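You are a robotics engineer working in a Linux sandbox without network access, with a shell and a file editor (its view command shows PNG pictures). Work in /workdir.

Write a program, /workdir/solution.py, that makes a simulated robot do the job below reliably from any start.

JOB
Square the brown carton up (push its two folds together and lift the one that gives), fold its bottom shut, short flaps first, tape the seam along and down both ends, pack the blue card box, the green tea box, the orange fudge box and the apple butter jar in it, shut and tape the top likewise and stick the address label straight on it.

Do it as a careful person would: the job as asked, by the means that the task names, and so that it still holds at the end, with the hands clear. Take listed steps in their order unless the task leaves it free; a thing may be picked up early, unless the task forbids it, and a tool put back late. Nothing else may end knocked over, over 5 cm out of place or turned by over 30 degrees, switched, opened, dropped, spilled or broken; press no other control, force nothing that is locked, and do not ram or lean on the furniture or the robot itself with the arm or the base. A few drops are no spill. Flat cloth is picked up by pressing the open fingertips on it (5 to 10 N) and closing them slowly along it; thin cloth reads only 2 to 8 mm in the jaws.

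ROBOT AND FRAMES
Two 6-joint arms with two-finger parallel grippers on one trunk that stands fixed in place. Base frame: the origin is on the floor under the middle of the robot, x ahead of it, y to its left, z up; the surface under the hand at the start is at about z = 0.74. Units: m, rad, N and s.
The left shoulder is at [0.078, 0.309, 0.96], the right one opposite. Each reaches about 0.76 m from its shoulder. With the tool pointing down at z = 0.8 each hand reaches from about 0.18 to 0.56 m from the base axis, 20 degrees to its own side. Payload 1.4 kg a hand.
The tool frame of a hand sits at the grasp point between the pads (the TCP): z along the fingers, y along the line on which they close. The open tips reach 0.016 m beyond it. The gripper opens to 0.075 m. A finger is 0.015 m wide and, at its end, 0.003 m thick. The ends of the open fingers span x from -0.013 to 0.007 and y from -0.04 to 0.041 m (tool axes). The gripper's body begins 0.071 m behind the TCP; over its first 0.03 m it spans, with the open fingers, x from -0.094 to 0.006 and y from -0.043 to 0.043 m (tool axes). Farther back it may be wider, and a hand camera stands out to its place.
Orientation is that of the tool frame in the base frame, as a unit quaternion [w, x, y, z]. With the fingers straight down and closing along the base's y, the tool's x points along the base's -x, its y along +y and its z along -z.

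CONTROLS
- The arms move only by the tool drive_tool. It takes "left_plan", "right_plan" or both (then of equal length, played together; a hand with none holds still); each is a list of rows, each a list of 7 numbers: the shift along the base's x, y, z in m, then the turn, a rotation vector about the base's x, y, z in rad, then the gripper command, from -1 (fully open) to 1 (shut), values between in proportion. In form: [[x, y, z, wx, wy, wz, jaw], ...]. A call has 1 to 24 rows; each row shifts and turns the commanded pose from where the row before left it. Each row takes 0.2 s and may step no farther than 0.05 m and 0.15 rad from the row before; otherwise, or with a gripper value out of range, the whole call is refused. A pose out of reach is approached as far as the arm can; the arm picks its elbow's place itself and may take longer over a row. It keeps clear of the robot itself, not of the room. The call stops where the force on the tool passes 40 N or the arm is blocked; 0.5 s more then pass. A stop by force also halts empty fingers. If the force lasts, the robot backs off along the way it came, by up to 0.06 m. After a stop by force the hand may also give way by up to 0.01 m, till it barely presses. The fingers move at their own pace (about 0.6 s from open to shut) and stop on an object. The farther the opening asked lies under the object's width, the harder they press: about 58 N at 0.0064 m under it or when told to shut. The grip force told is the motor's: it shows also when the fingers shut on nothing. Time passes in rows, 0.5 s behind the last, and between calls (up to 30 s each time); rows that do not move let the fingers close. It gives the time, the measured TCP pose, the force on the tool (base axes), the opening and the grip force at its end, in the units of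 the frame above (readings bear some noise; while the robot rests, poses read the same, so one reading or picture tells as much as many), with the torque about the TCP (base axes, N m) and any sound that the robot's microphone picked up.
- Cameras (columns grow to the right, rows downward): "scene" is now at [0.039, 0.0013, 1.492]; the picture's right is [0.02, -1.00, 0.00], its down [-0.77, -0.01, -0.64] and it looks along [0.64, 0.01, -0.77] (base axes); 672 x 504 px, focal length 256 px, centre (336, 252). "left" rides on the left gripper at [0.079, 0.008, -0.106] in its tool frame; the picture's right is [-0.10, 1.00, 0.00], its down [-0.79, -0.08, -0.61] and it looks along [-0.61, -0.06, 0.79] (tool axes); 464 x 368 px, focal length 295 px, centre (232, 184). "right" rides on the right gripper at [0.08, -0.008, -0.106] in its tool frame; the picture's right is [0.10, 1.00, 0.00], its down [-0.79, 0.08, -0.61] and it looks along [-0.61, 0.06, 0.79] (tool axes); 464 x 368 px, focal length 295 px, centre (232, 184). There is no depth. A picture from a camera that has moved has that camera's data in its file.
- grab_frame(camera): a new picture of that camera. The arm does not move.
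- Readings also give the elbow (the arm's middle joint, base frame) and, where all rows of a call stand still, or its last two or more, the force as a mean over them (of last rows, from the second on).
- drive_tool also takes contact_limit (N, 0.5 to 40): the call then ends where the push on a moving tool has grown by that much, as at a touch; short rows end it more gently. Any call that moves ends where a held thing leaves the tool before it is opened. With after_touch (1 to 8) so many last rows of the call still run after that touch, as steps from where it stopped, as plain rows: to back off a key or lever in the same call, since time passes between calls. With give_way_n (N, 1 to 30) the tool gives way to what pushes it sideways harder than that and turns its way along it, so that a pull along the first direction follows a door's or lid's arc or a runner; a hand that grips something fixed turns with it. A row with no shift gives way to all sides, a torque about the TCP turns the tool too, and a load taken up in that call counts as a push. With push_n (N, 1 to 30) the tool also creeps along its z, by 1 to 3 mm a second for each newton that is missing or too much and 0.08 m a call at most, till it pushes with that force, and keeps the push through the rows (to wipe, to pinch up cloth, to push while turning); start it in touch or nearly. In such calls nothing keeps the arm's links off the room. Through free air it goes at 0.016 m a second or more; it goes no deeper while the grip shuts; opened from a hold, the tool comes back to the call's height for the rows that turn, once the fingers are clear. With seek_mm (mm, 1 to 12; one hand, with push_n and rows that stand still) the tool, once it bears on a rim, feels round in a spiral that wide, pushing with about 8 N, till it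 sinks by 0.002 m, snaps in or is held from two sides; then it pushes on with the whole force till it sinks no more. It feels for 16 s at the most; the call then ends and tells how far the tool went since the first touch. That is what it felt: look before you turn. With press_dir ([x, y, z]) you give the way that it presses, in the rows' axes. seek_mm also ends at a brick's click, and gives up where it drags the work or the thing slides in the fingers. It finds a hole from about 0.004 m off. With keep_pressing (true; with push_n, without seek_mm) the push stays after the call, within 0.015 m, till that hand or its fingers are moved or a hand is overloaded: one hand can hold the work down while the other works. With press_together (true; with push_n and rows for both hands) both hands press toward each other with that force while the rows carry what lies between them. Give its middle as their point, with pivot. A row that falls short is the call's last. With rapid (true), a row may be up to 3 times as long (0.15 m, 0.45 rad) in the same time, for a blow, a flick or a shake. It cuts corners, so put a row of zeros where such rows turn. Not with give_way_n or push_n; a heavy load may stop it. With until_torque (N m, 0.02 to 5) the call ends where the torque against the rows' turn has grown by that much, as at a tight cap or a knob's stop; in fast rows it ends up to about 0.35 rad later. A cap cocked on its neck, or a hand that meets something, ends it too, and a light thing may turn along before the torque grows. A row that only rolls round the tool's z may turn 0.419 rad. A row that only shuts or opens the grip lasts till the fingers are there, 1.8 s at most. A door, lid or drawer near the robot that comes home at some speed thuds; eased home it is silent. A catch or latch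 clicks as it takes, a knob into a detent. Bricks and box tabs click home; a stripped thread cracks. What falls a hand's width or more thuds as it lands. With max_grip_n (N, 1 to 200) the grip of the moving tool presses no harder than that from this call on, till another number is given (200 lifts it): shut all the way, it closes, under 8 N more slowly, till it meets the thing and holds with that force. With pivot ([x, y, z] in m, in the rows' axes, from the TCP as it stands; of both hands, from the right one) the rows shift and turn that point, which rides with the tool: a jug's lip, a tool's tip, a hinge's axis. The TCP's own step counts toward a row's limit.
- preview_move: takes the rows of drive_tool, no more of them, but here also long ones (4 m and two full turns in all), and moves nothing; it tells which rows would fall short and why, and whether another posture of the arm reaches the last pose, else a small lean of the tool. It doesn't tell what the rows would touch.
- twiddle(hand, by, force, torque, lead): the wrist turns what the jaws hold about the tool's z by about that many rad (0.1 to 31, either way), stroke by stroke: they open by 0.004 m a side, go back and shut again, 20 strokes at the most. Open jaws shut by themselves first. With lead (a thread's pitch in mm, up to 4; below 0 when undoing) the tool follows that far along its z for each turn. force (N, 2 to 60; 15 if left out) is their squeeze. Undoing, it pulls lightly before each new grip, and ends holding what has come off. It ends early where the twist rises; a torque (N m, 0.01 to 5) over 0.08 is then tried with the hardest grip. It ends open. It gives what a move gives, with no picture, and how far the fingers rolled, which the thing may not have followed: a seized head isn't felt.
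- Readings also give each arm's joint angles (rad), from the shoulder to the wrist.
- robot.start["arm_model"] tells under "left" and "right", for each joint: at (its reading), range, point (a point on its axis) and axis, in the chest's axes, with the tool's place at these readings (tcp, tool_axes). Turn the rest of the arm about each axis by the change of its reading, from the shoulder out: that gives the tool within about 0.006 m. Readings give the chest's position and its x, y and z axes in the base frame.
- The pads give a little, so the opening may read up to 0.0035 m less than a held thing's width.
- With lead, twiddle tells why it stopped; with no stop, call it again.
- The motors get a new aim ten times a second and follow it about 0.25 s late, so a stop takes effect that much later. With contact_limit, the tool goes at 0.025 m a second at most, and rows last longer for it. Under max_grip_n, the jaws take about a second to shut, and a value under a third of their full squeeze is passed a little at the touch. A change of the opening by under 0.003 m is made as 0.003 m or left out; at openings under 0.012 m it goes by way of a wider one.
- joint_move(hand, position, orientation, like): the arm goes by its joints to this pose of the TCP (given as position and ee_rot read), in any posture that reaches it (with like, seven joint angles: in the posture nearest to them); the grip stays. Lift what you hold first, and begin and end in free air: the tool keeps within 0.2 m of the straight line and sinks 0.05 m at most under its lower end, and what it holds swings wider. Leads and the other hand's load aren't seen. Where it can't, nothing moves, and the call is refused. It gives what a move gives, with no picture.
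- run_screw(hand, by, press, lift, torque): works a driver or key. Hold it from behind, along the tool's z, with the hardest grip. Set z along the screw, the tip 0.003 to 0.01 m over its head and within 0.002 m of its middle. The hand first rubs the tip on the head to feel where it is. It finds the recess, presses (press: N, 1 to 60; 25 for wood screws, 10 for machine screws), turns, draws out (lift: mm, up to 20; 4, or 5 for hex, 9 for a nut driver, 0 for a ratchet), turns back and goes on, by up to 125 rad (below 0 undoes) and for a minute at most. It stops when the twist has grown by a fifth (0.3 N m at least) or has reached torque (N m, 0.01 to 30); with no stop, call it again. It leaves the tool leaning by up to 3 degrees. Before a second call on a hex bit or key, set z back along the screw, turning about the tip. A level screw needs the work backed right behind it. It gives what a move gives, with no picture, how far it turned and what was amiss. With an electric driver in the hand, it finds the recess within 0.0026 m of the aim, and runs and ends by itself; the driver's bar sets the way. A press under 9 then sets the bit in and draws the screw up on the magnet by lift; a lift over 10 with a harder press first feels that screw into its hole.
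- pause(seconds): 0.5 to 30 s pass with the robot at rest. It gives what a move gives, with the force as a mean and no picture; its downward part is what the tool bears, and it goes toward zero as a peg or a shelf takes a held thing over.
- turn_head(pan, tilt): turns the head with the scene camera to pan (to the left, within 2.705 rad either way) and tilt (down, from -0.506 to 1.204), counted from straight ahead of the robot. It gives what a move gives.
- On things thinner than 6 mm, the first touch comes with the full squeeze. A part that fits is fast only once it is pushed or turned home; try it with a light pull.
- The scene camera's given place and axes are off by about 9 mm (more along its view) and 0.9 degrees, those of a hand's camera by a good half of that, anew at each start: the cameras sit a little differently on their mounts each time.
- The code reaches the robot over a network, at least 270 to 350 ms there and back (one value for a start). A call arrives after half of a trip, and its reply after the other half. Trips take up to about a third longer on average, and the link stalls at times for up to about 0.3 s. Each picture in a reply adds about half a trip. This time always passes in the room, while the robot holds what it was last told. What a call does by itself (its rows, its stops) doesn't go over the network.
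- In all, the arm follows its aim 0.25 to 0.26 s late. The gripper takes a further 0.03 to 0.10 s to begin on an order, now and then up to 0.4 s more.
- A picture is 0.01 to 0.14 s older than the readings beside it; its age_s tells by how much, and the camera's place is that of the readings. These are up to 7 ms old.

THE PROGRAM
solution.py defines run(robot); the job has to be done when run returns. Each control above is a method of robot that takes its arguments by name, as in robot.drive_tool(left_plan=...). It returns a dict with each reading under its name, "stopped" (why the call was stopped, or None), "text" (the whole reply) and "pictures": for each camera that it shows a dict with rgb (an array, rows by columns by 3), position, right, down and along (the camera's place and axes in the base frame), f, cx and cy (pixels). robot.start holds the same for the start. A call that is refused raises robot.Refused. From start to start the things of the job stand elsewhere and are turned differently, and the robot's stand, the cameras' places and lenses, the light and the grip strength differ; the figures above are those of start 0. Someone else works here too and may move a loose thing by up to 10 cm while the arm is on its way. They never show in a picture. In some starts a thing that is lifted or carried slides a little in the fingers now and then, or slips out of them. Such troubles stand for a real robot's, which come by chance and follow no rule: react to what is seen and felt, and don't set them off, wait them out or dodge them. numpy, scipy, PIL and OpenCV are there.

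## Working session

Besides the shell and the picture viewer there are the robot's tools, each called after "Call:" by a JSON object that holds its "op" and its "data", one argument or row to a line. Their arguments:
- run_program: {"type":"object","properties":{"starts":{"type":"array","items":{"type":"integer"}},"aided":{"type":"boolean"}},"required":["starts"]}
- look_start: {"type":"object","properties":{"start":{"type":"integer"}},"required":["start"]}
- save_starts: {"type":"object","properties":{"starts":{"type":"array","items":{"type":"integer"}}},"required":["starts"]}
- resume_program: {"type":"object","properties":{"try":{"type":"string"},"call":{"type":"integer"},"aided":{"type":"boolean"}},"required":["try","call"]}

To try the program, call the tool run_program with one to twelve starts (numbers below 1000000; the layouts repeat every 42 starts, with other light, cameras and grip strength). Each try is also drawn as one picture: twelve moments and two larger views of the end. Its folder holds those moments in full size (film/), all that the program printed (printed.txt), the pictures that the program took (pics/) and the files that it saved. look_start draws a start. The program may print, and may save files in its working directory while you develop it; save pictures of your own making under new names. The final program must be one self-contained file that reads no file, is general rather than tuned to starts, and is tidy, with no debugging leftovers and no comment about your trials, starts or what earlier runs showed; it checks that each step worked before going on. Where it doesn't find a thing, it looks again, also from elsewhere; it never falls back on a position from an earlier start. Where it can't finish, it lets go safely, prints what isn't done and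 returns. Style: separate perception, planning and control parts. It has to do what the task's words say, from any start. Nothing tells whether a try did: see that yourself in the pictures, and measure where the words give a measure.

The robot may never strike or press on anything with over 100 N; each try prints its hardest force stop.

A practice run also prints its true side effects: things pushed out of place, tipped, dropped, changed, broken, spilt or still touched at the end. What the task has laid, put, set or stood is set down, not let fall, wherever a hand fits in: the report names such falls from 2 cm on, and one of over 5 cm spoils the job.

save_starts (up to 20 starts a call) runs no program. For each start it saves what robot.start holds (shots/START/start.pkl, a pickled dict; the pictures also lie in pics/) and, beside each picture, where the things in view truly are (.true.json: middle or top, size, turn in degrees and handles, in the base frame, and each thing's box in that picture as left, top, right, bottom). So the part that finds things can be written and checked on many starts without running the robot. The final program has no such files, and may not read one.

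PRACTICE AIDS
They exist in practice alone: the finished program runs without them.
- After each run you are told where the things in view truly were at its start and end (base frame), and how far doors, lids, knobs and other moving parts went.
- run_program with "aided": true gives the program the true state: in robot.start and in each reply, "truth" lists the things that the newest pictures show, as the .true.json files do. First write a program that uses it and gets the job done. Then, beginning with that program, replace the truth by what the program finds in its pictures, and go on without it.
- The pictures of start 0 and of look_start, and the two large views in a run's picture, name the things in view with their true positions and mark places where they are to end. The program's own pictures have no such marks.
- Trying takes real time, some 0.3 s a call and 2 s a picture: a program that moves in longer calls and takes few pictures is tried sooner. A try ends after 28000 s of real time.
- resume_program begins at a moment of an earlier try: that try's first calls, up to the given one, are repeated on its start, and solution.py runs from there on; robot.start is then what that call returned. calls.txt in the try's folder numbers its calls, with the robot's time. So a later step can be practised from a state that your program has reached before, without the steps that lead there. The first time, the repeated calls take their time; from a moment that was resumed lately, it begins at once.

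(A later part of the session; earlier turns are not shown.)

View /workdir/v/a.png

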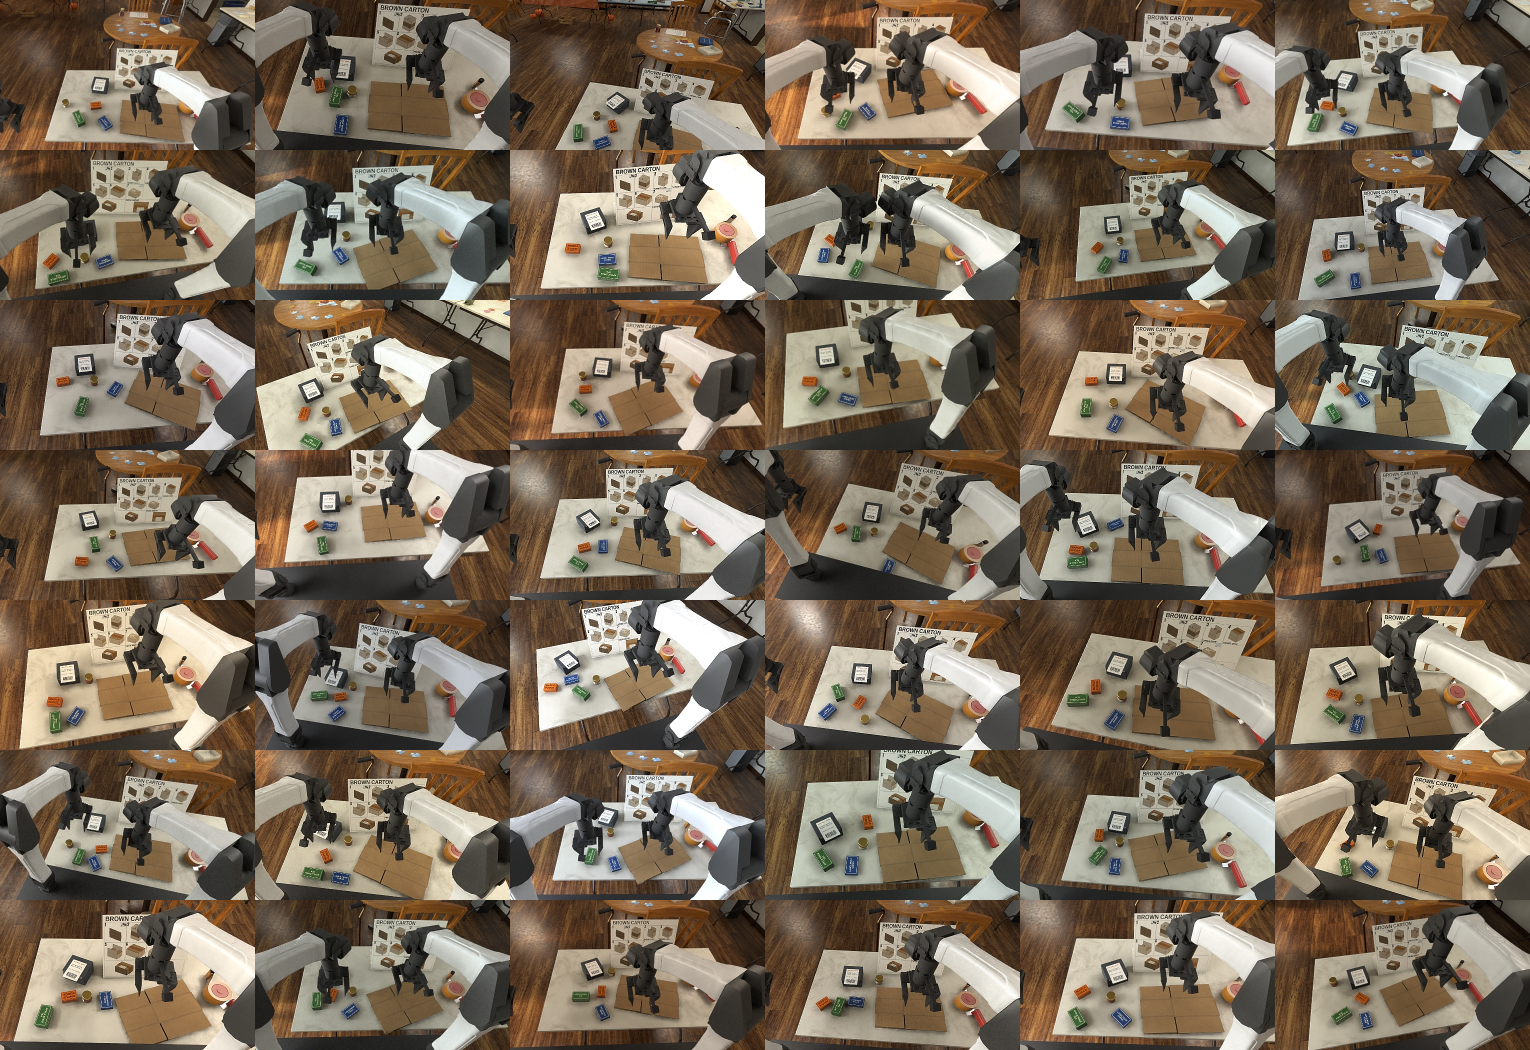

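```bash
cd /workdir && python - <<'E'
s=open('src/40_perception.py').read()
a=s.index('class View:'); b=s.index('    def draw(')
s=s[:a]+'''@dataclass
class Camera(Frame):
    focal: float
    centre: np.ndarray

    @staticmethod
    def of(picture):
        return Camera(V(*picture['position']), np.c_[picture['right'], picture['down'], picture['along']],
                      picture['f'], V(picture['cx'], picture['cy']) - 0.5)

    def adjusted(self, errors):
        """The camera shifted and turned in its own axes."""
        return replace(self, origin=self.place(errors[:3]), axes=self.axes @ turn_of(errors[3:6]))

    def project(self, points):
        local = self.local(points)
        return self.centre + self.focal * local[..., :2] / np.maximum(local[..., 2:], 0.02)

    def ground(self, pixels, z=TABLE_Z):
        u, v = np.moveaxis((pixels - self.centre) / self.focal, -1, 0)
        rays = self.along(u, v, 1)
        return self.origin + rays * ((z - self.origin[2]) / np.minimum(rays[..., 2:], -1e-3))


class View(Camera):
    """One picture, with its camera and with its colours told relative to the table's."""

    def __init__(self, camera, rgb):
        super().__init__(camera.origin, camera.axes, camera.focal, camera.centre)
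        rgb = np.asarray(rgb, np.float32)
        self.shape = rgb.shape[:2]
        self.hidden = np.zeros(self.shape, bool)
        sample = rgb[self.mask([BASE.box((0.3, -0.6, TABLE_Z), (0.6, 0.35, TABLE_Z)).corners()])]
        sample = sample if len(sample) > 500 else rgb.reshape(-1, 3)
        pale = sample[sample.max(1) < 1.4 * sample.min(1) + 2]
        pale = pale if len(pale) > 100 else sample
        self.tone = rgb / np.median(pale[pale.mean(1) >= np.percentile(pale.mean(1), 50)], 0)
        self.light = self.tone.mean(2)
        self.tint = -np.diff(np.log(self.tone + 0.03))

    def read(self, image, points):
        """The values of an image where the points are seen."""
        u, v = np.moveaxis(np.clip(self.project(points) + 0.5, 0, V(*self.shape[::-1]) - 1).astype(int), -1, 0)
        return image[v, u]

'''+s[b:]
s=s.replace('''    def blobs(self''','''    def plain(self):
        """Where the picture is bright and of one colour for some way round."""
        smooth, window = cv2.GaussianBlur(np.float32(self.tone), (0, 0), 1.2), np.ones((19, 19))
        spread = (cv2.dilate(smooth, window) - cv2.erode(smooth, window)).max(-1)
        return (spread < 0.3 * self.light) & (self.light > 0.4) & ~self.hidden

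    def blobs(self''')
s=s.rstrip('\n')+'''


def find_fingertip(view, empty, pose, reach):
    """Pixel of the shut fingers' tip, within reach of where it should be, against a view without them."""
    zoom, radius = 5, 9
    expected = view.project(pose.place(TIP))
    corner, size = np.round(expected).astype(int) - radius - reach, 2 * (radius + reach) + 1
    if corner.min() < 0 or (corner + size > view.shape[::-1]).any():
        return None
    window = np.s_[corner[1]:corner[1] + size, corner[0]:corner[0] + size]
    now, before = view.tone[window], empty.tone[window]
    hulls = [pose.place(hull) for hull in SHUT_FINGERS]
    beside = ~view.mask(hulls, 2)[window]
    change = np.float32(length(now - before * np.median(now[beside] / (before[beside] + 1e-3), 0)))
    cover = ramp(change / np.maximum(cv2.dilate(change, np.ones((7, 7))), 0.2), 0.15, 0.7)
    cover = cv2.resize(np.float32(cover), None, fx=zoom, fy=zoom, interpolation=cv2.INTER_LINEAR)
    shape = np.zeros(cover.shape, np.uint8)
    view.draw(shape, hulls, 1, corner, zoom)
    margin = reach * zoom
    shape = cv2.GaussianBlur(np.float32(shape), (0, 0), 0.6 * zoom)[margin:-margin, margin:-margin]
    middle = len(shape) // 2
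    weight = cv2.circle(np.zeros_like(shape), (middle, middle), middle, 1, -1)
    misfit, _, shift, _ = cv2.minMaxLoc(cv2.matchTemplate(cover, shape, cv2.TM_SQDIFF, mask=weight))
    shift = (V(*shift) - margin) / zoom
    good = misfit < 0.25 * (shape * weight).sum() and np.abs(shift).max() < reach
    return expected + shift if good else None


class Calibration:
    """Errors of the scene camera's mount and of the joints' zeros, from fingertips seen in pictures."""

    SPREAD = np.r_[0.005, 0.005, 0.008, np.radians([0.6] * 3 + [0.5, 0.5, 1, 2, 2, 2] * 2)]
    NOISE = 0.6                         # pixels

    def __init__(self):
        self.errors, self.covariance = np.zeros(18), np.diag(self.SPREAD ** 2)
        self.sightings = []

    @staticmethod
    def part(errors, arm):
        return errors[6:12] if arm is LEFT else errors[12:]

    def offsets(self, arm):
        return self.part(self.errors, arm)

    def pixel(self, errors, camera, arm, readings):
        tcp, turn = arm.chain(readings + self.part(errors, arm))[:2]
        return camera.adjusted(errors).project(tcp + turn @ TIP)

    def doubt(self, *sighting):
        """Covariance of the pixel at which a fingertip should be seen."""
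        centre = self.pixel(self.errors, *sighting)
        slopes = np.stack([self.pixel(self.errors + step, *sighting) - centre
                           for step in 1e-4 * np.eye(18)], -1) / 1e-4
        return slopes @ self.covariance @ np.swapaxes(slopes, -1, -2) + self.NOISE ** 2 * np.eye(2)

    def add(self, pixel, *sighting):
        self.sightings.append((pixel, sighting))

        def residuals(scaled):
            misses = np.ravel([self.pixel(scaled * self.SPREAD, *seen) - at for at, seen in self.sightings])
            return np.r_[scaled, 2.5 * np.arcsinh(misses / self.NOISE / 2.5)]
        solution = least_squares(residuals, self.errors / self.SPREAD)
        self.errors = solution.x * self.SPREAD
        self.covariance = np.linalg.inv(solution.jac.T @ solution.jac) * np.outer(self.SPREAD, self.SPREAD)


'''
open('src/40_perception.py','w').write(s)
s=open('src/20_robot.py').read()
s=s.replace('''FINGER_BALLS = 8  ''','''# The ends of the shut fingers: back and front edge, half the thickness and z of some sections.
SECTIONS = [np.array([(x, y, z) for x in (back, front) for y in (-half, half)])
            for back, front, half, z in ((-.005, .005, .002, .016), (-.011, .006, .004, .006),
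                                         (-.028, .006, .011, -.019), (-.058, .006, .02, -.045))]
SHUT_FINGERS = [np.vstack(pair) for pair in zip(SECTIONS, SECTIONS[1:])]
FINGER_BALLS = 8  ''')
open('src/20_robot.py','w').write(s)
s=open('src/70_control.py').read()
s=s.replace('''    def __init__(self, robot):
        self.robot = robot
''','''    def __init__(self, robot, calibration):
        self.robot, self.calibration = robot, calibration
''')
s=s.replace('''    def joints(self, arm):
        return np.array(self.reading[f'{arm.name}_joint angles'])[[0, 1, 3, 4, 5, 6]]

    def pose(self, arm):
        w, x, y, z = self.reading[f'{arm.name}_ee_rot']
        return Frame(V(*self.reading[f'{arm.name}_position']), Rotation.from_quat([x, y, z, w]).as_matrix())
''','''    def readings(self, arm):
        return np.array(self.reading[f'{arm.name}_joint angles'])[[0, 1, 3, 4, 5, 6]]

    def joints(self, arm):
        return self.readings(arm) + self.calibration.offsets(arm)

    def pose(self, arm):
        return Frame(*arm.chain(self.joints(arm))[:2])

    def read_pose(self, arm):
        """The pose as the robot reckons it, in which its rows count."""
        w, x, y, z = self.reading[f'{arm.name}_ee_rot']
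        return Frame(V(*self.reading[f'{arm.name}_position']), Rotation.from_quat([x, y, z, w]).as_matrix())
''')
s=s.replace('''        self.aim[arm] = pose
''','''        self.aim[arm] = self.read_pose(arm)
''')
s=s.replace('''pushes=path.pushes + self.bias[arm]).aims()[0]
''','''pushes=path.pushes + self.bias[arm]).aims()[0] - self.calibration.offsets(arm)
''')
s=s.replace('''        pose, aim = self.pose(arm), self.aim[arm]
        off, skew = pose.origin - tcp[-1], turn_between(turns[-1], pose.axes)
''','''        pose, aim = self.read_pose(arm), self.aim[arm]
        off, skew = pose.origin - aim.origin, turn_between(aim.axes, pose.axes)
''')
open('src/70_control.py','w').write(s)
E
cat > src/60_scripts.py <<'E'
# ======================================================================================
# Planning: the moves of each step
# ======================================================================================

def showing_postures(arm, view, room):
    """Postures in which the shut fingers' tip is seen, clear of the arm, against a plain ground."""
    random = np.random.default_rng(0)
    tips = random.uniform((0.24, -0.2, 0.86), (0.52, 0.42, 1.0), (12000, 3)) * (1, arm.side, 1) + (0, -0.1, 0)
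    turns = Rotation.random(len(tips), random).as_matrix()
    joints, margin = arm.solve(tips - turns @ TIP, turns)
    fine = (margin > 0.15) & (turns[:, 2, 2] < 0) & view.read(view.plain(), tips)
    joints, rays = joints[fine], (view.origin - tips[fine]) / length(view.origin - tips[fine])[:, None]
    centres, radii = arm.balls(joints)
    apart = length(np.cross(centres - tips[fine, None], rays[:, None])) - radii
    return joints[(apart[:, FINGER_BALLS:].min(1) > 0.022) & (room.clearance(arm, joints) > 0.04)]


E
cat > e_cal.py <<'E'
def run(robot):
    robot=Dev(robot); C=Calibration(); d=Driver(robot,C)
    room=Room([BASE.box((.1,-1,0),(1.2,1,.83)),BASE.box((.56,-.6,0),(1.2,.1,1.02))])
    def park(a): d.travel(Path(a,*a.chain(Arm.PARKED)[:2],spot=NIL),room)
    def look():
        p=d.call('grab_frame',camera='scene')['pictures']['scene']; return Camera.of(p),View(Camera.of(p).adjusted(C.errors),p['rgb'])
    try:
        for a in ARMS: park(a)
        d.call('turn_head',pan=0,tilt=1.05); cam,v=look()
        v.hidden|=v.mask([PLATFORM.corners()],2)
        for a in ARMS: v.hide(*a.balls(Arm.PARKED))
        tb=find_table(v); lf=find_leaflet(v,tb); room=Room([BASE.box((.1,-1,0),(1.2,1,.815))]+lf.boxes()); v.hidden|=~v.mask(tb.hulls())
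        for a in ARMS:
            Q=showing_postures(a,v,room.beside(d.here(other(a)))); out=[]
            for i in range(8):
                k=np.linalg.det(C.doubt(cam,a,Q)).argmax(); q=Q[k]; Q=Q[length(Q-q)>.4]
                try: d.travel(Path(a,*a.chain(q)[:2],spot=NIL),room)
                except Setback as e: print(e); continue
                cam,w=look(); s=(cam,a,d.readings(a)); u=find_fingertip(w,v,d.pose(a),int(3*np.sqrt(C.doubt(*s).diagonal().max()))+2)
                out.append('-' if u is None else '%.1f'%length(u-C.pixel(C.errors,*s)))
                if u is not None: C.add(u,*s)
            print(len(Q),*out,np.degrees(C.offsets(a)).round(1)); park(a)
    except Setback as e: print(e)
    robot.save()
E
python build.py e_cal.py && python mock.py 6 36
cat > t_cal.py <<'E'
from dv import *
from core import *
import sys
CAM=pickle.load(open('/tmp/cam.pkl','rb')); ims=[]
for n,L in logs(sys.argv[1]):
    C=Calibration(); cam=Camera.of(L[0]['pic']); v=View(cam,L[0]['pic']['rgb']); out=[]
    for a in ARMS:
      for e in L[1:]:
        q=joints(e,a)
        if length(q-Arm.PARKED)<.2: continue
        cam=Camera.of(e['pic']); w=View(cam.adjusted(C.errors),e['pic']['rgb']); s=(cam,a,q); P=Frame(*a.chain(q+C.offsets(a))[:2])
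        u=find_fingertip(w,v,P,int(3*np.sqrt(C.doubt(*s).diagonal().max()))+2); ex=C.pixel(C.errors,*s)
        out.append('-' if u is None else '%.1f'%length(u-ex))
        c=np.int32(ex)-16; im=cv2.resize(e['pic']['rgb'][c[1]:c[1]+32,c[0]:c[0]+32],None,fx=3,fy=3,interpolation=cv2.INTER_CUBIC)
        if u is not None:
            C.add(u,*s)
            for h in SHUT_FINGERS[:2]: cv2.polylines(im,[cv2.convexHull(np.int32(((w.project(P.place(h))+u-ex-c+.5)*3-.5)*16))],True,(255,0,0),1,cv2.LINE_AA,4)
        ims.append(im)
    r=np.array([C.pixel(C.errors,*s)-u for u,s in C.sightings]); P=vectors(V(.3,.45,.4),V(.2,0,-.4),.76)
    E=0
    if n in CAM: z=CAM[n]; true=replace(cam,origin=cam.origin+z[:3],axes=turn_of(z[3:])@cam.axes); E=(cam.adjusted(C.errors).ground(true.project(P),.76)-P)[:,:2].ravel()*1000
    print(n,*out,'rms %.2f'%r.std(),E,np.degrees(C.errors[6:]))
mont(ims[:96],16 if sys.argv[1]!='054' else 10)
E
python t_cal.py 054
```

```text
44 - - - - - - - - [0. 0. 0. 0. 0. 0.]
73 - - - - - - - - [0. 0. 0. 0. 0. 0.]
43 calls 1.1 s
6 6.7 3.3 7.2 5.1 0.2 5.2 0.6 - 0.6 1.2 rms 1.22 [ 1.1  0.3  1.4 -0.3 -0.6 -0.3] [ 0.4 -0.2 -0.2  0.4  1.1  0.5  0.1  0.1  0.2 -0.3  1.2  0.4]
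7 4.3 0.6 3.6 4.4 1.1 5.0 1.4 2.5 0.6 0.8 rms 0.81 [ 0.5 -3.6  0.5 -2.7  0.9  0.7] [-0.  -0.3 -0.2  0.9  0.2  0.9 -0.  -0.1 -0.3  0.9  0.1  0.6]
10 1.9 - 3.1 4.3 1.2 3.8 1.3 - 5.0 1.7 rms 1.22 [-2.9 -2.3 -3.  -1.4 -1.5 -0.3] [ 0.3 -0.4  0.3  0.1  0.  -0.3 -0.3  0.1  0.4 -0.7  1.  -0.9]
12 6.2 2.7 - - 1.0 8.9 0.6 4.0 1.3 1.3 rms 0.44 [ 1.4 -0.7  5.4  2.8 13.1  4.1] [ 0.2  0.3 -0.2  0.   1.1 -0.   0.1 -0.2 -0.4 -0.4  0.7  1.6]
17 2.2 - 2.7 2.5 - 2.7 1.7 3.2 - 1.7 rms 0.59 [ 7.9 -4.1  7.6 -2.1  9.  -0.7] [-0.  -0.2 -0.4 -1.1 -1.9 -0.5 -0.  -0.1 -0.3 -1.6 -0.5 -1.3]
21 2.8 3.3 2.5 - 1.6 3.2 2.2 2.3 1.4 0.7 rms 0.70 [-3.5  6.7 -4.5  5.5 -7.9  7.6] [ 0.3  0.3 -0.1  0.7  1.2 -0.7 -0.6 -0.1  0.7  0.6 -1.4  0.8]
22 - 3.6 2.4 - 2.0 8.0 2.7 - - 1.2 rms 0.54 [12.1  5.  12.6  1.2  7.6 -3.3] [ 0.4  0.1 -0.3 -1.2 -0.  -2.   0.1 -0.   0.4 -1.9 -0.4  0.5]
27 - 4.3 5.2 4.4 1.2 2.5 2.7 - 3.3 - rms 1.19 [ 4.5  4.   7.1  7.2 13.3 10.6] [ 0.1 -0.  -0.3 -0.1  0.8 -0.7 -0.1 -0.3 -0.  -1.6 -0.4 -0.4]
29 8.5 - 7.2 3.3 4.8 8.5 2.7 - 4.8 1.1 rms 1.17 [ 0.7 -7.9 -0.2 -2.   6.3  3. ] [ 0.4 -0.2 -0.   0.4  0.5  0.3 -0.6 -0.4  0.1  0.2 -3.6 -0.9]
32 2.2 1.9 4.4 - 1.6 3.9 2.0 1.4 1.1 0.7 rms 0.62 [11.5  4.5 12.1  3.8 11.   4.2] [ 0.1 -0.1 -0.7 -0.3  2.1  0.8 -0.4 -0.1 -0.4 -1.7 -1.7  0.9]
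36 5.4 4.6 5.7 5.0 1.8 15.2 2.9 6.4 1.8 1.3 rms 1.66 [-19.5   3.9 -18.9   5.1 -15.9   4.2] [ 0.6  0.2  0.8  2.4  1.4 -0.8 -0.2  0.3  0.9  2.6 -1.7  2.5]
41 4.5 4.0 5.7 4.8 0.3 3.1 0.7 1.3 0.7 1.4 rms 1.25 [-0.4 -3.1  1.  -3.9  2.4 -5.7] [ 0.7 -0.  -0.4  0.3  1.1  0.4 -0.  -0.   0.2 -0.4  0.1 -2. ]Traceback (most recent call last):
  File "/workdir/mock.py", line 26, in <module>
    t=time.time(); m=Mock(n); G['run'](m); print(m.n,'calls',round(time.time()-t,1),'s')
                              ~~~~~~~~^^^
  File "/workdir/solution.py", line 1140, in run
    tb=find_table(v); lf=find_leaflet(v,tb); room=Room([BASE.box((.1,-1,0),(1.2,1,.815))]+lf.boxes()); v.hidden|=~v.mask(tb.hulls())
                                                                                          ^^^^^^^^
AttributeError: 'NoneType' object has no attribute 'boxes'
```

Call:
{"op": "run_program", "data": {
  "starts": [12,17,22,29,32,36],
  "aided": true
}}

```text
start 12: the program ran to its end; ended at 148 s after 49 calls; force stops 0; side effects: none; picture: runs/056_start12/film.png
truly, at the start (base frame, m): blue card box middle [0.51, -0.11, 0.75], turned 143.0 degrees; brown carton inside top [0.437, -0.287, 0.823], turned -120.0 degrees; green tea box middle [0.405, 0.084, 0.759], turned 163.0 degrees; orange fudge box middle [0.585, 0.198, 0.755], turned 98.0 degrees; apple butter jar middle [0.568, 0.01, 0.764], turned 30.0 degrees; address label middle [0.66, 0.06, 0.815], turned -86.0 degrees; brown carton left bottom flap middle [0.415, -0.239, 0.748], turned to 0.0 degrees (shut 90.0, open 0.0); brown carton front bottom flap middle [0.397, -0.263, 0.742], turned to 0.0 degrees (shut 90.0, open 0.0); brown carton left wall middle [0.491, -0.283, 0.748], turned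 to 2.0 degrees (shut 90.0, open 0.0); brown carton back bottom flap middle [0.317, -0.402, 0.751], turned to 0.0 degrees (shut 90.0, open 0.0); brown carton back wall middle [0.396, -0.448, 0.751], turned to 178.0 degrees (shut 90.0, open 0.0); brown carton left top flap middle [0.566, -0.327, 0.748], turned to 0.0 degrees (shut 90.0, open 0.0); brown carton front top flap middle [0.555, -0.355, 0.742], turned to 0.0 degrees (shut 90.0, open 0.0); brown carton back top flap middle [0.475, -0.493, 0.751], turned to 0.0 degrees (shut 90.0, open 0.0); leaflet middle [0.749, -0.343, 0.873], turned -101.0 degrees
truly, at the end (base frame, m): blue card box middle [0.51, -0.11, 0.75], turned 143.0 degrees; brown carton inside top [0.437, -0.287, 0.823], turned -120.0 degrees; green tea box middle [0.405, 0.084, 0.759], turned 163.0 degrees; orange fudge box middle [0.585, 0.198, 0.755], turned 98.0 degrees; apple butter jar middle [0.568, 0.01, 0.764], turned 30.0 degrees; address label middle [0.66, 0.06, 0.815], turned -86.0 degrees; brown carton back bottom flap middle [0.317, -0.402, 0.751], turned to 0.0 degrees (shut 90.0, open 0.0)
truly, parts that move: brown carton left bottom flap turns from 90 (shut) to 0 (open) degrees: 0 at the start, 0 to 0 on the way, 0 at the end; brown carton front bottom flap turns from 90 (shut) to 0 (open) degrees: 0 at the start, 0 to 0 on the way, 0 at the end; brown carton left wall turns from 90 (shut) to 0 (open) degrees: 2 at the start, 2 to 2 on the way, 2 at the end; brown carton back bottom flap turns from 90 (shut) to 0 (open) degrees: 0 at the start, 0 to 0 on the way, 0 at the end; brown carton back wall turns from 90 (shut) to 0 (open) degrees: 178 at the start, 178 to 178 on the way, 178 at the end; brown carton left top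 flap turns from 90 (shut) to 0 (open) degrees: 0 at the start, 0 to 0 on the way, 0 at the end; brown carton front top flap turns from 90 (shut) to 0 (open) degrees: 0 at the start, 0 to 0 on the way, 0 at the end; brown carton back top flap turns from 90 (shut) to 0 (open) degrees: 0 at the start, 0 to 0 on the way, 0 at the end
78 8.0 3.3 2.1 1.2 1.6 1.8 1.3 1.4 [ 0.4  0.1 -0.2  0.8  1.1  1.6]
136 11.1 6.0 - - - - - - [-0.6 -0.  -0.8 -2.1  0.6 -0.4]

start 17: the program ran to its end; ended at 156 s after 51 calls; force stops 0; side effects: none; picture: runs/056_start17/film.png
truly, at the start (base frame, m): brown carton middle [0.307, -0.047, 0.742], turned -78.0 degrees; blue card box middle [0.371, 0.151, 0.75], turned -139.0 degrees; brown carton inside top [0.264, -0.057, 0.823], turned -78.0 degrees; green tea box middle [0.259, 0.286, 0.759], turned 43.0 degrees; orange fudge box middle [0.418, 0.27, 0.755], turned 51.0 degrees; apple butter jar middle [0.521, 0.251, 0.764], turned 12.0 degrees; address label middle [0.485, 0.134, 0.815], turned -100.0 degrees; brown carton left wall middle [0.301, -0.018, 0.748], turned to 2.0 degrees (shut 90.0, open 0.0); brown carton left bottom flap middle [0.216, -0.036, 0.748], turned to 0.0 degrees (shut 90.0, open 0.0); brown carton front bottom flap middle [0.218, -0.066, 0.742], turned to 0.0 degrees (shut 90.0, open 0.0); brown carton left top flap middle [0.387, 0.0, 0.748], turned to 0.0 degrees (shut 90.0, open 0.0); brown carton front top flap middle [0.397, -0.028, 0.742], turned to 0.0 degrees (shut 90.0, open 0.0); brown carton back wall middle [0.34, -0.204, 0.751], turned to 178.0 degrees (shut 90.0, open 0.0); brown carton back bottom flap middle [0.251, -0.223, 0.751], turned to 0.0 degrees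 (shut 90.0, open 0.0); label feeder middle [0.51, 0.13, 0.777], turned -100.0 degrees; brown carton back top flap middle [0.43, -0.185, 0.751], turned to 0.0 degrees (shut 90.0, open 0.0)
truly, at the end (base frame, m): brown carton middle [0.307, -0.047, 0.742], turned -78.0 degrees; blue card box middle [0.371, 0.151, 0.75], turned -139.0 degrees; brown carton inside top [0.264, -0.057, 0.823], turned -78.0 degrees; green tea box middle [0.259, 0.286, 0.759], turned 43.0 degrees; orange fudge box middle [0.418, 0.27, 0.755], turned 51.0 degrees; apple butter jar middle [0.521, 0.251, 0.764], turned 12.0 degrees; address label middle [0.485, 0.134, 0.815], turned -100.0 degrees
truly, parts that move: brown carton left wall turns from 90 (shut) to 0 (open) degrees: 2 at the start, 2 to 2 on the way, 2 at the end; brown carton left bottom flap turns from 90 (shut) to 0 (open) degrees: 0 at the start, 0 to 0 on the way, 0 at the end; brown carton front bottom flap turns from 90 (shut) to 0 (open) degrees: 0 at the start, 0 to 0 on the way, 0 at the end; brown carton left top flap turns from 90 (shut) to 0 (open) degrees: 0 at the start, 0 to 0 on the way, 0 at the end; brown carton front top flap turns from 90 (shut) to 0 (open) degrees: 0 at the start, 0 to 0 on the way, 0 at the end; brown carton back wall turns from 90 (shut) to 0 (open) degrees: 178 at the start, 178 to 178 on the way, 178 at the end; brown carton back bottom flap turns from 90 (shut) to 0 (open) degrees: 0 at the start, 0 to 0 on the way, 0 at the end; brown carton back top flap turns from 90 (shut) to 0 (open) degrees: 0 at the start, 0 to 0 on the way, 0 at the end
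85 7.3 7.1 3.4 2.8 0.9 0.6 0.8 1.3 [ 0.1  0.1  0.   1.7 -1.1 -3.7]
161 12.5 10.5 - - - 7.6 3.6 2.4 [ 1.3  0.4 -1.  -1.5 -0.2 -4.3]

start 22: the program ran to its end; ended at 139 s after 47 calls; force stops 0; side effects: none; picture: runs/056_start22/film.png
truly, at the start (base frame, m): brown carton middle [0.325, -0.038, 0.742], turned -91.0 degrees; blue card box middle [0.547, 0.069, 0.75], turned -60.0 degrees; brown carton inside top [0.28, -0.037, 0.823], turned -91.0 degrees; green tea box middle [0.284, 0.255, 0.759], turned 98.0 degrees; orange fudge box middle [0.359, 0.276, 0.755], turned -93.0 degrees; apple butter jar middle [0.379, 0.178, 0.764], turned 180.0 degrees; address label middle [0.495, 0.231, 0.815], turned -62.0 degrees; label feeder middle [0.518, 0.243, 0.777], turned -62.0 degrees; brown carton left bottom flap middle [0.238, -0.006, 0.748], turned to 0.0 degrees (shut 90.0, open 0.0); brown carton front bottom flap middle [0.234, -0.036, 0.742], turned to 0.0 degrees (shut 90.0, open 0.0); brown carton left wall middle [0.325, -0.008, 0.748], turned to 2.0 degrees (shut 90.0, open 0.0); brown carton back bottom flap middle [0.231, -0.196, 0.751], turned to 0.0 degrees (shut 90.0, open 0.0); brown carton back wall middle [0.323, -0.198, 0.751], turned to 178.0 degrees (shut 90.0, open 0.0); brown carton left top flap middle [0.413, -0.009, 0.748], turned to 0.0 degrees (shut 90.0, open 0.0); brown carton front top flap middle [0.416, -0.039, 0.742], turned to 0.0 degrees (shut 90.0, open 0.0); brown carton back top flap middle [0.414, -0.199, 0.751], turned to 0.0 degrees (shut 90.0, open 0.0)
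truly, at the end (base frame, m): brown carton middle [0.325, -0.038, 0.742], turned -91.0 degrees; blue card box middle [0.547, 0.069, 0.75], turned -60.0 degrees; brown carton inside top [0.28, -0.037, 0.823], turned -91.0 degrees; green tea box middle [0.284, 0.255, 0.759], turned 98.0 degrees; orange fudge box middle [0.359, 0.276, 0.755], turned -93.0 degrees; apple butter jar middle [0.379, 0.178, 0.764], turned 180.0 degrees; address label middle [0.495, 0.231, 0.815], turned -62.0 degrees
truly, parts that move: brown carton left bottom flap turns from 90 (shut) to 0 (open) degrees: 0 at the start, 0 to 0 on the way, 0 at the end; brown carton front bottom flap turns from 90 (shut) to 0 (open) degrees: 0 at the start, 0 to 0 on the way, 0 at the end; brown carton left wall turns from 90 (shut) to 0 (open) degrees: 2 at the start, 2 to 2 on the way, 2 at the end; brown carton back bottom flap turns from 90 (shut) to 0 (open) degrees: 0 at the start, 0 to 0 on the way, 0 at the end; brown carton back wall turns from 90 (shut) to 0 (open) degrees: 178 at the start, 178 to 178 on the way, 178 at the end; brown carton left top flap turns from 90 (shut) to 0 (open) degrees: 0 at the start, 0 to 0 on the way, 0 at the end; brown carton front top flap turns from 90 (shut) to 0 (open) degrees: 0 at the start, 0 to 0 on the way, 0 at the end; brown carton back top flap turns from 90 (shut) to 0 (open) degrees: 0 at the start, 0 to 0 on the way, 0 at the end
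133 10.3 10.9 2.7 1.8 1.3 1.0 1.6 0.6 [0.1 0.7 0.6 2.9 0.9 0.3]
196 5.8 1.6 5.3 1.2 0.6 0.4 1.8 0.6 [ 1.1  0.6 -0.1  1.3  1.1 -0.7]

start 29: the program ran to its end; ended at 127 s after 46 calls; force stops 0; side effects: none; picture: runs/056_start29/film.png
truly, at the start (base frame, m): blue card box middle [0.266, 0.077, 0.75], turned 166.0 degrees; brown carton inside top [0.243, -0.119, 0.823], turned -84.0 degrees; green tea box middle [0.322, 0.191, 0.759], turned 52.0 degrees; orange fudge box middle [0.441, 0.203, 0.755], turned 70.0 degrees; apple butter jar middle [0.395, 0.066, 0.764], turned -46.0 degrees; address label middle [0.557, 0.141, 0.815], turned -62.0 degrees; brown carton left wall middle [0.284, -0.084, 0.748], turned to 2.0 degrees (shut 90.0, open 0.0); brown carton left bottom flap middle [0.197, -0.093, 0.748], turned to 0.0 degrees (shut 90.0, open 0.0); brown carton front bottom flap middle [0.197, -0.124, 0.742], turned to 0.0 degrees (shut 90.0, open 0.0); brown carton left top flap middle [0.371, -0.075, 0.748], turned to 0.0 degrees (shut 90.0, open 0.0); brown carton front top flap middle [0.378, -0.104, 0.742], turned to 0.0 degrees (shut 90.0, open 0.0); brown carton back wall middle [0.304, -0.273, 0.751], turned to 178.0 degrees (shut 90.0, open 0.0); brown carton back bottom flap middle [0.213, -0.283, 0.751], turned to 0.0 degrees (shut 90.0, open 0.0); brown carton back top flap middle [0.395, -0.263, 0.751], turned to 0.0 degrees (shut 90.0, open 0.0)
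truly, at the end (base frame, m): blue card box middle [0.266, 0.077, 0.75], turned 166.0 degrees; brown carton inside top [0.243, -0.119, 0.823], turned -84.0 degrees; green tea box middle [0.322, 0.191, 0.759], turned 52.0 degrees; orange fudge box middle [0.441, 0.203, 0.755], turned 70.0 degrees; apple butter jar middle [0.395, 0.066, 0.764], turned -46.0 degrees; address label middle [0.557, 0.141, 0.815], turned -62.0 degrees; red tape gun middle [0.361, -0.471, 0.769], turned 12.0 degrees; brown carton back bottom flap middle [0.213, -0.283, 0.751], turned to 0.0 degrees (shut 90.0, open 0.0)
truly, parts that move: brown carton left wall turns from 90 (shut) to 0 (open) degrees: 2 at the start, 2 to 2 on the way, 2 at the end; brown carton left bottom flap turns from 90 (shut) to 0 (open) degrees: 0 at the start, 0 to 0 on the way, 0 at the end; brown carton front bottom flap turns from 90 (shut) to 0 (open) degrees: 0 at the start, 0 to 0 on the way, 0 at the end; brown carton left top flap turns from 90 (shut) to 0 (open) degrees: 0 at the start, 0 to 0 on the way, 0 at the end; brown carton front top flap turns from 90 (shut) to 0 (open) degrees: 0 at the start, 0 to 0 on the way, 0 at the end; brown carton back wall turns from 90 (shut) to 0 (open) degrees: 178 at the start, 178 to 178 on the way, 178 at the end; brown carton back bottom flap turns from 90 (shut) to 0 (open) degrees: 0 at the start, 0 to 0 on the way, 0 at the end; brown carton back top flap turns from 90 (shut) to 0 (open) degrees: 0 at the start, 0 to 0 on the way, 0 at the end
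134 13.0 4.1 1.3 1.2 1.0 2.3 0.6 1.3 [-0.   0.4  0.3  1.8 -0.5  1.8]
199 9.3 - 11.6 - - - - - [-1.  -0.1 -0.7 -0.7 -0.8  0.1]

start 32: the program ran to its end; ended at 152 s after 49 calls; force stops 0; side effects: none; picture: runs/056_start32/film.png
truly, at the start (base frame, m): brown carton middle [0.401, -0.181, 0.742], turned -66.0 degrees; blue card box middle [0.362, -0.006, 0.75], turned 18.0 degrees; brown carton inside top [0.361, -0.199, 0.823], turned -66.0 degrees; green tea box middle [0.409, 0.138, 0.759], turned 170.0 degrees; orange fudge box middle [0.543, 0.221, 0.755], turned -158.0 degrees; apple butter jar middle [0.588, 0.018, 0.764], turned 121.0 degrees; address label middle [0.69, 0.046, 0.815], turned -111.0 degrees; brown carton left bottom flap middle [0.309, -0.189, 0.748], turned to 0.0 degrees (shut 90.0, open 0.0); brown carton left wall middle [0.389, -0.154, 0.748], turned to 2.0 degrees (shut 90.0, open 0.0); brown carton front bottom flap middle [0.318, -0.218, 0.742], turned to 0.0 degrees (shut 90.0, open 0.0); brown carton left top flap middle [0.469, -0.119, 0.748], turned to 0.0 degrees (shut 90.0, open 0.0); brown carton front top flap middle [0.485, -0.145, 0.742], turned to 0.0 degrees (shut 90.0, open 0.0); brown carton back bottom flap middle [0.382, -0.365, 0.751], turned to 0.0 degrees (shut 90.0, open 0.0); brown carton back wall middle [0.466, -0.328, 0.751], turned to 178.0 degrees (shut 90.0, open 0.0); brown carton back top flap middle [0.549, -0.291, 0.751], turned to 0.0 degrees (shut 90.0, open 0.0); label feeder middle [0.714, 0.037, 0.777], turned -111.0 degrees
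truly, at the end (base frame, m): brown carton middle [0.401, -0.181, 0.742], turned -66.0 degrees; blue card box middle [0.362, -0.006, 0.75], turned 18.0 degrees; brown carton inside top [0.361, -0.199, 0.823], turned -66.0 degrees; green tea box middle [0.409, 0.138, 0.759], turned 170.0 degrees; orange fudge box middle [0.543, 0.221, 0.755], turned -158.0 degrees; apple butter jar middle [0.588, 0.018, 0.764], turned 121.0 degrees; address label middle [0.69, 0.046, 0.815], turned -111.0 degrees
truly, parts that move: brown carton left bottom flap turns from 90 (shut) to 0 (open) degrees: 0 at the start, 0 to 0 on the way, 0 at the end; brown carton left wall turns from 90 (shut) to 0 (open) degrees: 2 at the start, 2 to 2 on the way, 2 at the end; brown carton front bottom flap turns from 90 (shut) to 0 (open) degrees: 0 at the start, 0 to 0 on the way, 0 at the end; brown carton left top flap turns from 90 (shut) to 0 (open) degrees: 0 at the start, 0 to 0 on the way, 0 at the end; brown carton front top flap turns from 90 (shut) to 0 (open) degrees: 0 at the start, 0 to 0 on the way, 0 at the end; brown carton back bottom flap turns from 90 (shut) to 0 (open) degrees: 0 at the start, 0 to 0 on the way, 0 at the end; brown carton back wall turns from 90 (shut) to 0 (open) degrees: 178 at the start, 178 to 178 on the way, 178 at the end; brown carton back top flap turns from 90 (shut) to 0 (open) degrees: 0 at the start, 0 to 0 on the way, 0 at the end
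106 5.8 7.8 1.9 1.4 0.4 0.4 1.6 0.7 [-0.2  0.1  0.5  1.1 -0.2  2.5]
147 10.6 - 4.6 7.7 - 4.8 3.6 2.1 [ 0.1  0.2  0.4 -2.4 -1.6 -0.9]

start 36: the program ran to its end; ended at 153 s after 49 calls; force stops 0; side effects: none; picture: runs/056_start36/film.png
truly, at the start (base frame, m): blue card box middle [0.393, -0.004, 0.75], turned -173.0 degrees; brown carton inside top [0.273, -0.2, 0.823], turned -72.0 degrees; green tea box middle [0.301, 0.277, 0.759], turned 173.0 degrees; orange fudge box middle [0.407, 0.176, 0.755], turned 103.0 degrees; apple butter jar middle [0.403, 0.087, 0.764], turned 162.0 degrees; address label middle [0.525, 0.151, 0.815], turned -112.0 degrees; brown carton left wall middle [0.306, -0.158, 0.748], turned to 2.0 degrees (shut 90.0, open 0.0); brown carton left bottom flap middle [0.223, -0.185, 0.748], turned to 0.0 degrees (shut 90.0, open 0.0); brown carton left top flap middle [0.389, -0.131, 0.748], turned to 0.0 degrees (shut 90.0, open 0.0); brown carton front bottom flap middle [0.228, -0.215, 0.742], turned to 0.0 degrees (shut 90.0, open 0.0); brown carton front top flap middle [0.402, -0.158, 0.742], turned to 0.0 degrees (shut 90.0, open 0.0); brown carton back wall middle [0.364, -0.339, 0.751], turned to 178.0 degrees (shut 90.0, open 0.0); brown carton back bottom flap middle [0.277, -0.367, 0.751], turned to 0.0 degrees (shut 90.0, open 0.0); brown carton back top flap middle [0.451, -0.311, 0.751], turned to 0.0 degrees (shut 90.0, open 0.0); leaflet middle [0.634, -0.194, 0.873], turned -88.0 degrees; label feeder middle [0.549, 0.141, 0.777], turned -112.0 degrees
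truly, at the end (base frame, m): blue card box middle [0.393, -0.004, 0.75], turned -173.0 degrees; brown carton inside top [0.273, -0.2, 0.823], turned -72.0 degrees; green tea box middle [0.301, 0.277, 0.759], turned 173.0 degrees; orange fudge box middle [0.407, 0.176, 0.755], turned 103.0 degrees; apple butter jar middle [0.403, 0.087, 0.764], turned 162.0 degrees; address label middle [0.525, 0.151, 0.815], turned -112.0 degrees; brown carton back bottom flap middle [0.277, -0.367, 0.751], turned to 0.0 degrees (shut 90.0, open 0.0); red tape gun middle [0.404, -0.566, 0.769], turned 29.0 degrees
truly, parts that move: brown carton left wall turns from 90 (shut) to 0 (open) degrees: 2 at the start, 2 to 2 on the way, 2 at the end; brown carton left bottom flap turns from 90 (shut) to 0 (open) degrees: 0 at the start, 0 to 0 on the way, 0 at the end; brown carton left top flap turns from 90 (shut) to 0 (open) degrees: 0 at the start, 0 to 0 on the way, 0 at the end; brown carton front bottom flap turns from 90 (shut) to 0 (open) degrees: 0 at the start, 0 to 0 on the way, 0 at the end; brown carton front top flap turns from 90 (shut) to 0 (open) degrees: 0 at the start, 0 to 0 on the way, 0 at the end; brown carton back wall turns from 90 (shut) to 0 (open) degrees: 178 at the start, 178 to 178 on the way, 178 at the end; brown carton back bottom flap turns from 90 (shut) to 0 (open) degrees: 0 at the start, 0 to 0 on the way, 0 at the end; brown carton back top flap turns from 90 (shut) to 0 (open) degrees: 0 at the start, 0 to 0 on the way, 0 at the end
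119 6.0 9.5 10.3 2.0 1.8 0.6 0.7 0.4 [-0.1  0.4  0.8  1.9  1.9 -0.5]
158 10.7 4.6 4.7 2.1 2.4 3.5 0.4 2.2 [-0.6  0.9  1.4  2.5 -0.9  4.2]
```

```bash
cd /workdir && python t_cal.py 056 | cut -c1-10,75-200
```

```text
12 8.0 3.32  3.   2.7 13.1 -1.3] [-0.6  0.2 -0.1  0.7  1.1  1.6 -0.6 -0.  -0.8 -2.1  0.6 -0.4]
17 7.3 7.14.   7.6  1.6 10.1 11.7  5.4] [-1.9  0.1  0.2  1.3 -1.3 -4.2  1.3  0.4 -1.  -1.5 -0.2 -4.3]
22 10.3 10.45 [-12.8   2.   -9.1   4.6  -0.3   1.1] [-0.5  0.8  0.6  2.7  0.8  0.4  1.1  0.6 -0.1  1.3  1.1 -0.7]
29 13.0 4..5 -4.4  0.5  3.1 -4.2] [-1.1  0.4  0.4  1.7 -0.4  1.8 -1.  -0.1 -0.7 -0.7 -0.8  0.1]
32 5.8 7.8-4.8  2.7 -2.1  6.3  6.3  7.5] [-1.6  1.   0.6  1.2 -0.   2.6  0.1  0.2  0.4 -2.4 -1.6 -0.9]
36 6.0 9.5.52 [-21.3   1.4 -22.9   2.3 -21.8   2.4] [ 0.9  1.2  1.1  1.8  2.  -0.6 -0.6  0.9  1.4  2.5 -0.9  4.2]
```

View /workdir/v/a.png

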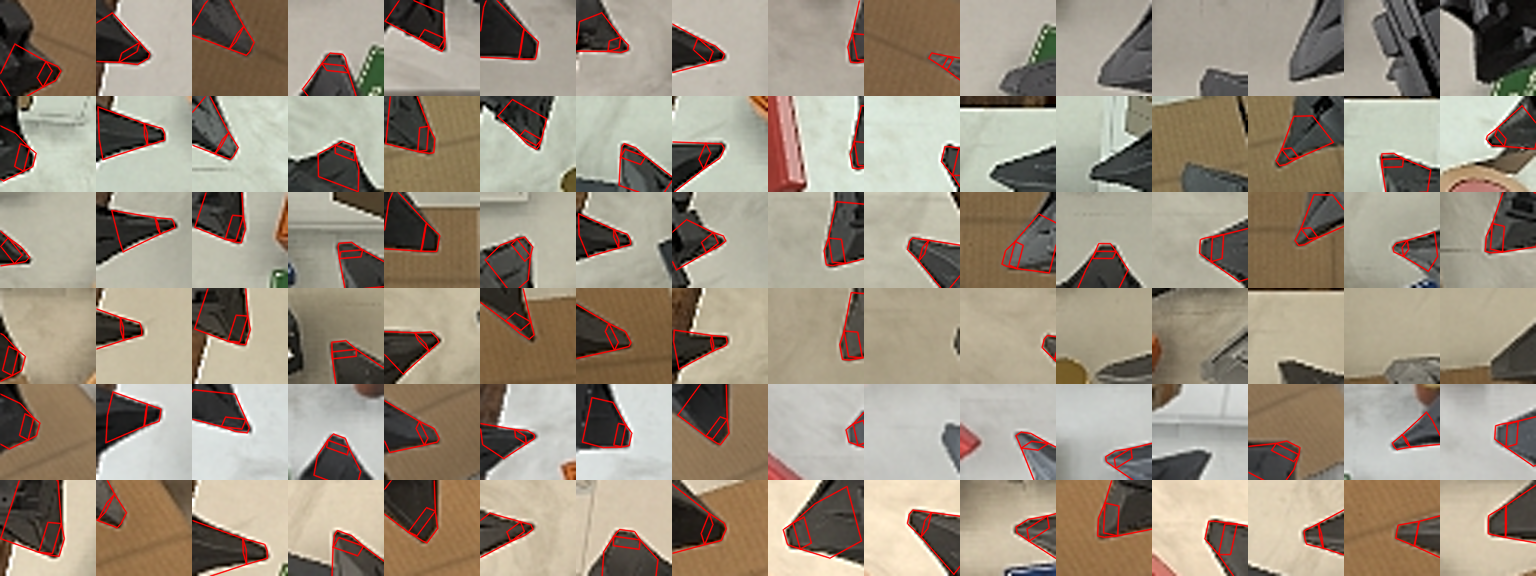

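```bash
cd /workdir && cat > t_cal2.py <<'E'
from dv import *
from core import *
CAM=pickle.load(open('/tmp/cam.pkl','rb')); D={}
for n,L in logs('056'):
    cam=Camera.of(L[0]['pic']); v=View(cam,L[0]['pic']['rgb']); z=CAM[n]; true=replace(cam,origin=cam.origin+z[:3],axes=turn_of(z[3:])@cam.axes); S=[]
    for a in ARMS:
      o=[]
      for e in L[1:]:
        q=joints(e,a)
        if length(q-Arm.PARKED)<.2: continue
        w=View(true,e['pic']['rgb']); P=Frame(*a.chain(q)[:2]); u=find_fingertip(w,v,P,18)
        if u is not None: S.append((a.name,q,u)); o.append(u-true.project(P.place(TIP)))
      print(n,a.name,*o)
    D[n]=(cam,true,S); print('    cam',z[:3]@cam.axes*1000,np.degrees(z[3:]@cam.axes),L[0]['chest position'],L[0]['chest axes'])
pickle.dump(D,open('/tmp/tips.pkl','wb'))
E
python t_cal2.py
```

```text
12 left [-3.4  2.8] [-1.4  0. ] [-1.4  1.2] [-2.   0.8] [-2.4 -1.4] [0.  0.2] [-0.6  1.2] [-2.6  0. ]
12 right [6.  2.6] [4.  6.4] [-4.8  2. ] [-2.8  4. ] [-5.2  1.6] [-5.2  2.8]
    cam [-8.9 -2.6  7.1] [0.8 0.1 0.3] [0.0001, 0.0001, 0.96] [[1.0, 0.0, 0.0], [0.0, 1.0, 0.0], [0.0, 0.0, 1.0]]
17 left [-5.8  0.2] [ 2.4 -2. ] [-6.2 -1.6] [3.6 0.4] [-2.2 -0.2] [0.6 1. ] [ 2.  -1.2] [ 3.6 -0.2]
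17 right [ 4.4 -0.4] [4.4 4.6] [-0.4  1.4] [-0.8  2.8] [-3.8  1.4] [-2.8 -1.2] [-1.2  1. ] [ 1.2 -1.4]
    cam [10.1 -3.3 -6.7] [ 0.1 -1.  -0.6] [0.0001, 0.0, 0.9601] [[1.0, 0.0, 0.0], [0.0, 1.0, 0.0], [0.0, 0.0, 1.0]]
22 left [-7.6  4.2] [ 3.6 -2.2] [-0.4  1.2] [-0.6  0.4] [ 0.8 -0.6] [-7.   4.2] [ 3.8 -1.4] [4.4 2.2]
22 right [-1.6  2.2] [-5.2  2.2] [2.  0.8] [0.8 0.4] [-4.   2.6] [2. 1.] [0.2 1.6] [0.8 2. ]
    cam [ 4.2  0.8 -8.9] [-0.2 -0.3 -0.2] [0.0, -0.0001, 0.9599] [[1.0, 0.0, 0.0], [0.0, 1.0, 0.0], [0.0, 0.0, 1.0]]
29 left [-7.   1.8] [ 0.  -4.2] [-0.2  0.6] [-0.6 -0.8] [-0.6 -1.2] [-5.2 -2.8] [-6.8 -1.2] [ 0.  -2.2]
29 right [ 0.4 -1.2] [6.2 0.6] [5. 2.] [1. 3.] [-0.6  1.6] [-0.6  2.6] [3. 5.]
    cam [13.6 -5.8  1.1] [ 0.5 -0.6 -0.2] [-0.0, 0.0002, 0.9601] [[1.0, 0.0, 0.0], [0.0, 1.0, 0.0], [0.0, 0.0, 1.0]]
32 left [-7.   1.6] [-0.6 -1.6] [-2.   0.2] [-3.4  1.6] [-6.2  0.2] [-1.2  0.4] [-0.4  2.2] [-6.2  1.8]
32 right [5. 0.] [8.8 3. ] [4.6 1.2] [0.2 1. ] [0.6 1.8] [-1.4  3.8] [1.6 0. ] [6.  0.6]
    cam [-4.9  7.  -4.8] [-0.2 -0.  -0.1] [0.0001, 0.0001, 0.96] [[1.0, 0.0, 0.0], [0.0, 1.0, 0.0], [0.0, 0.0, 1.0]]
36 left [ 0.6 -2.4] [-0.6 -2.6] [ 7.4 -2.4] [ 1.8 -0.2] [-4.4  0.6] [5.4 0.8] [-3.2  5.2] [-0.8 -2.8]
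36 right [-10.    2.4] [-4.6 -6. ] [ 8.4 -0.6] [-0.6  0.2] [-10.6  -7.8] [9.6 3.2] [-0.8 -2. ] [ 5.2 -5.2]
    cam [  9.8 -10.3 -16.9] [ 0.  -0.3  1.1] [0.0001, 0.0, 0.96] [[1.0, 0.0, 0.0], [0.0, 1.0, 0.0], [0.0, 0.0, 1.0]]
```

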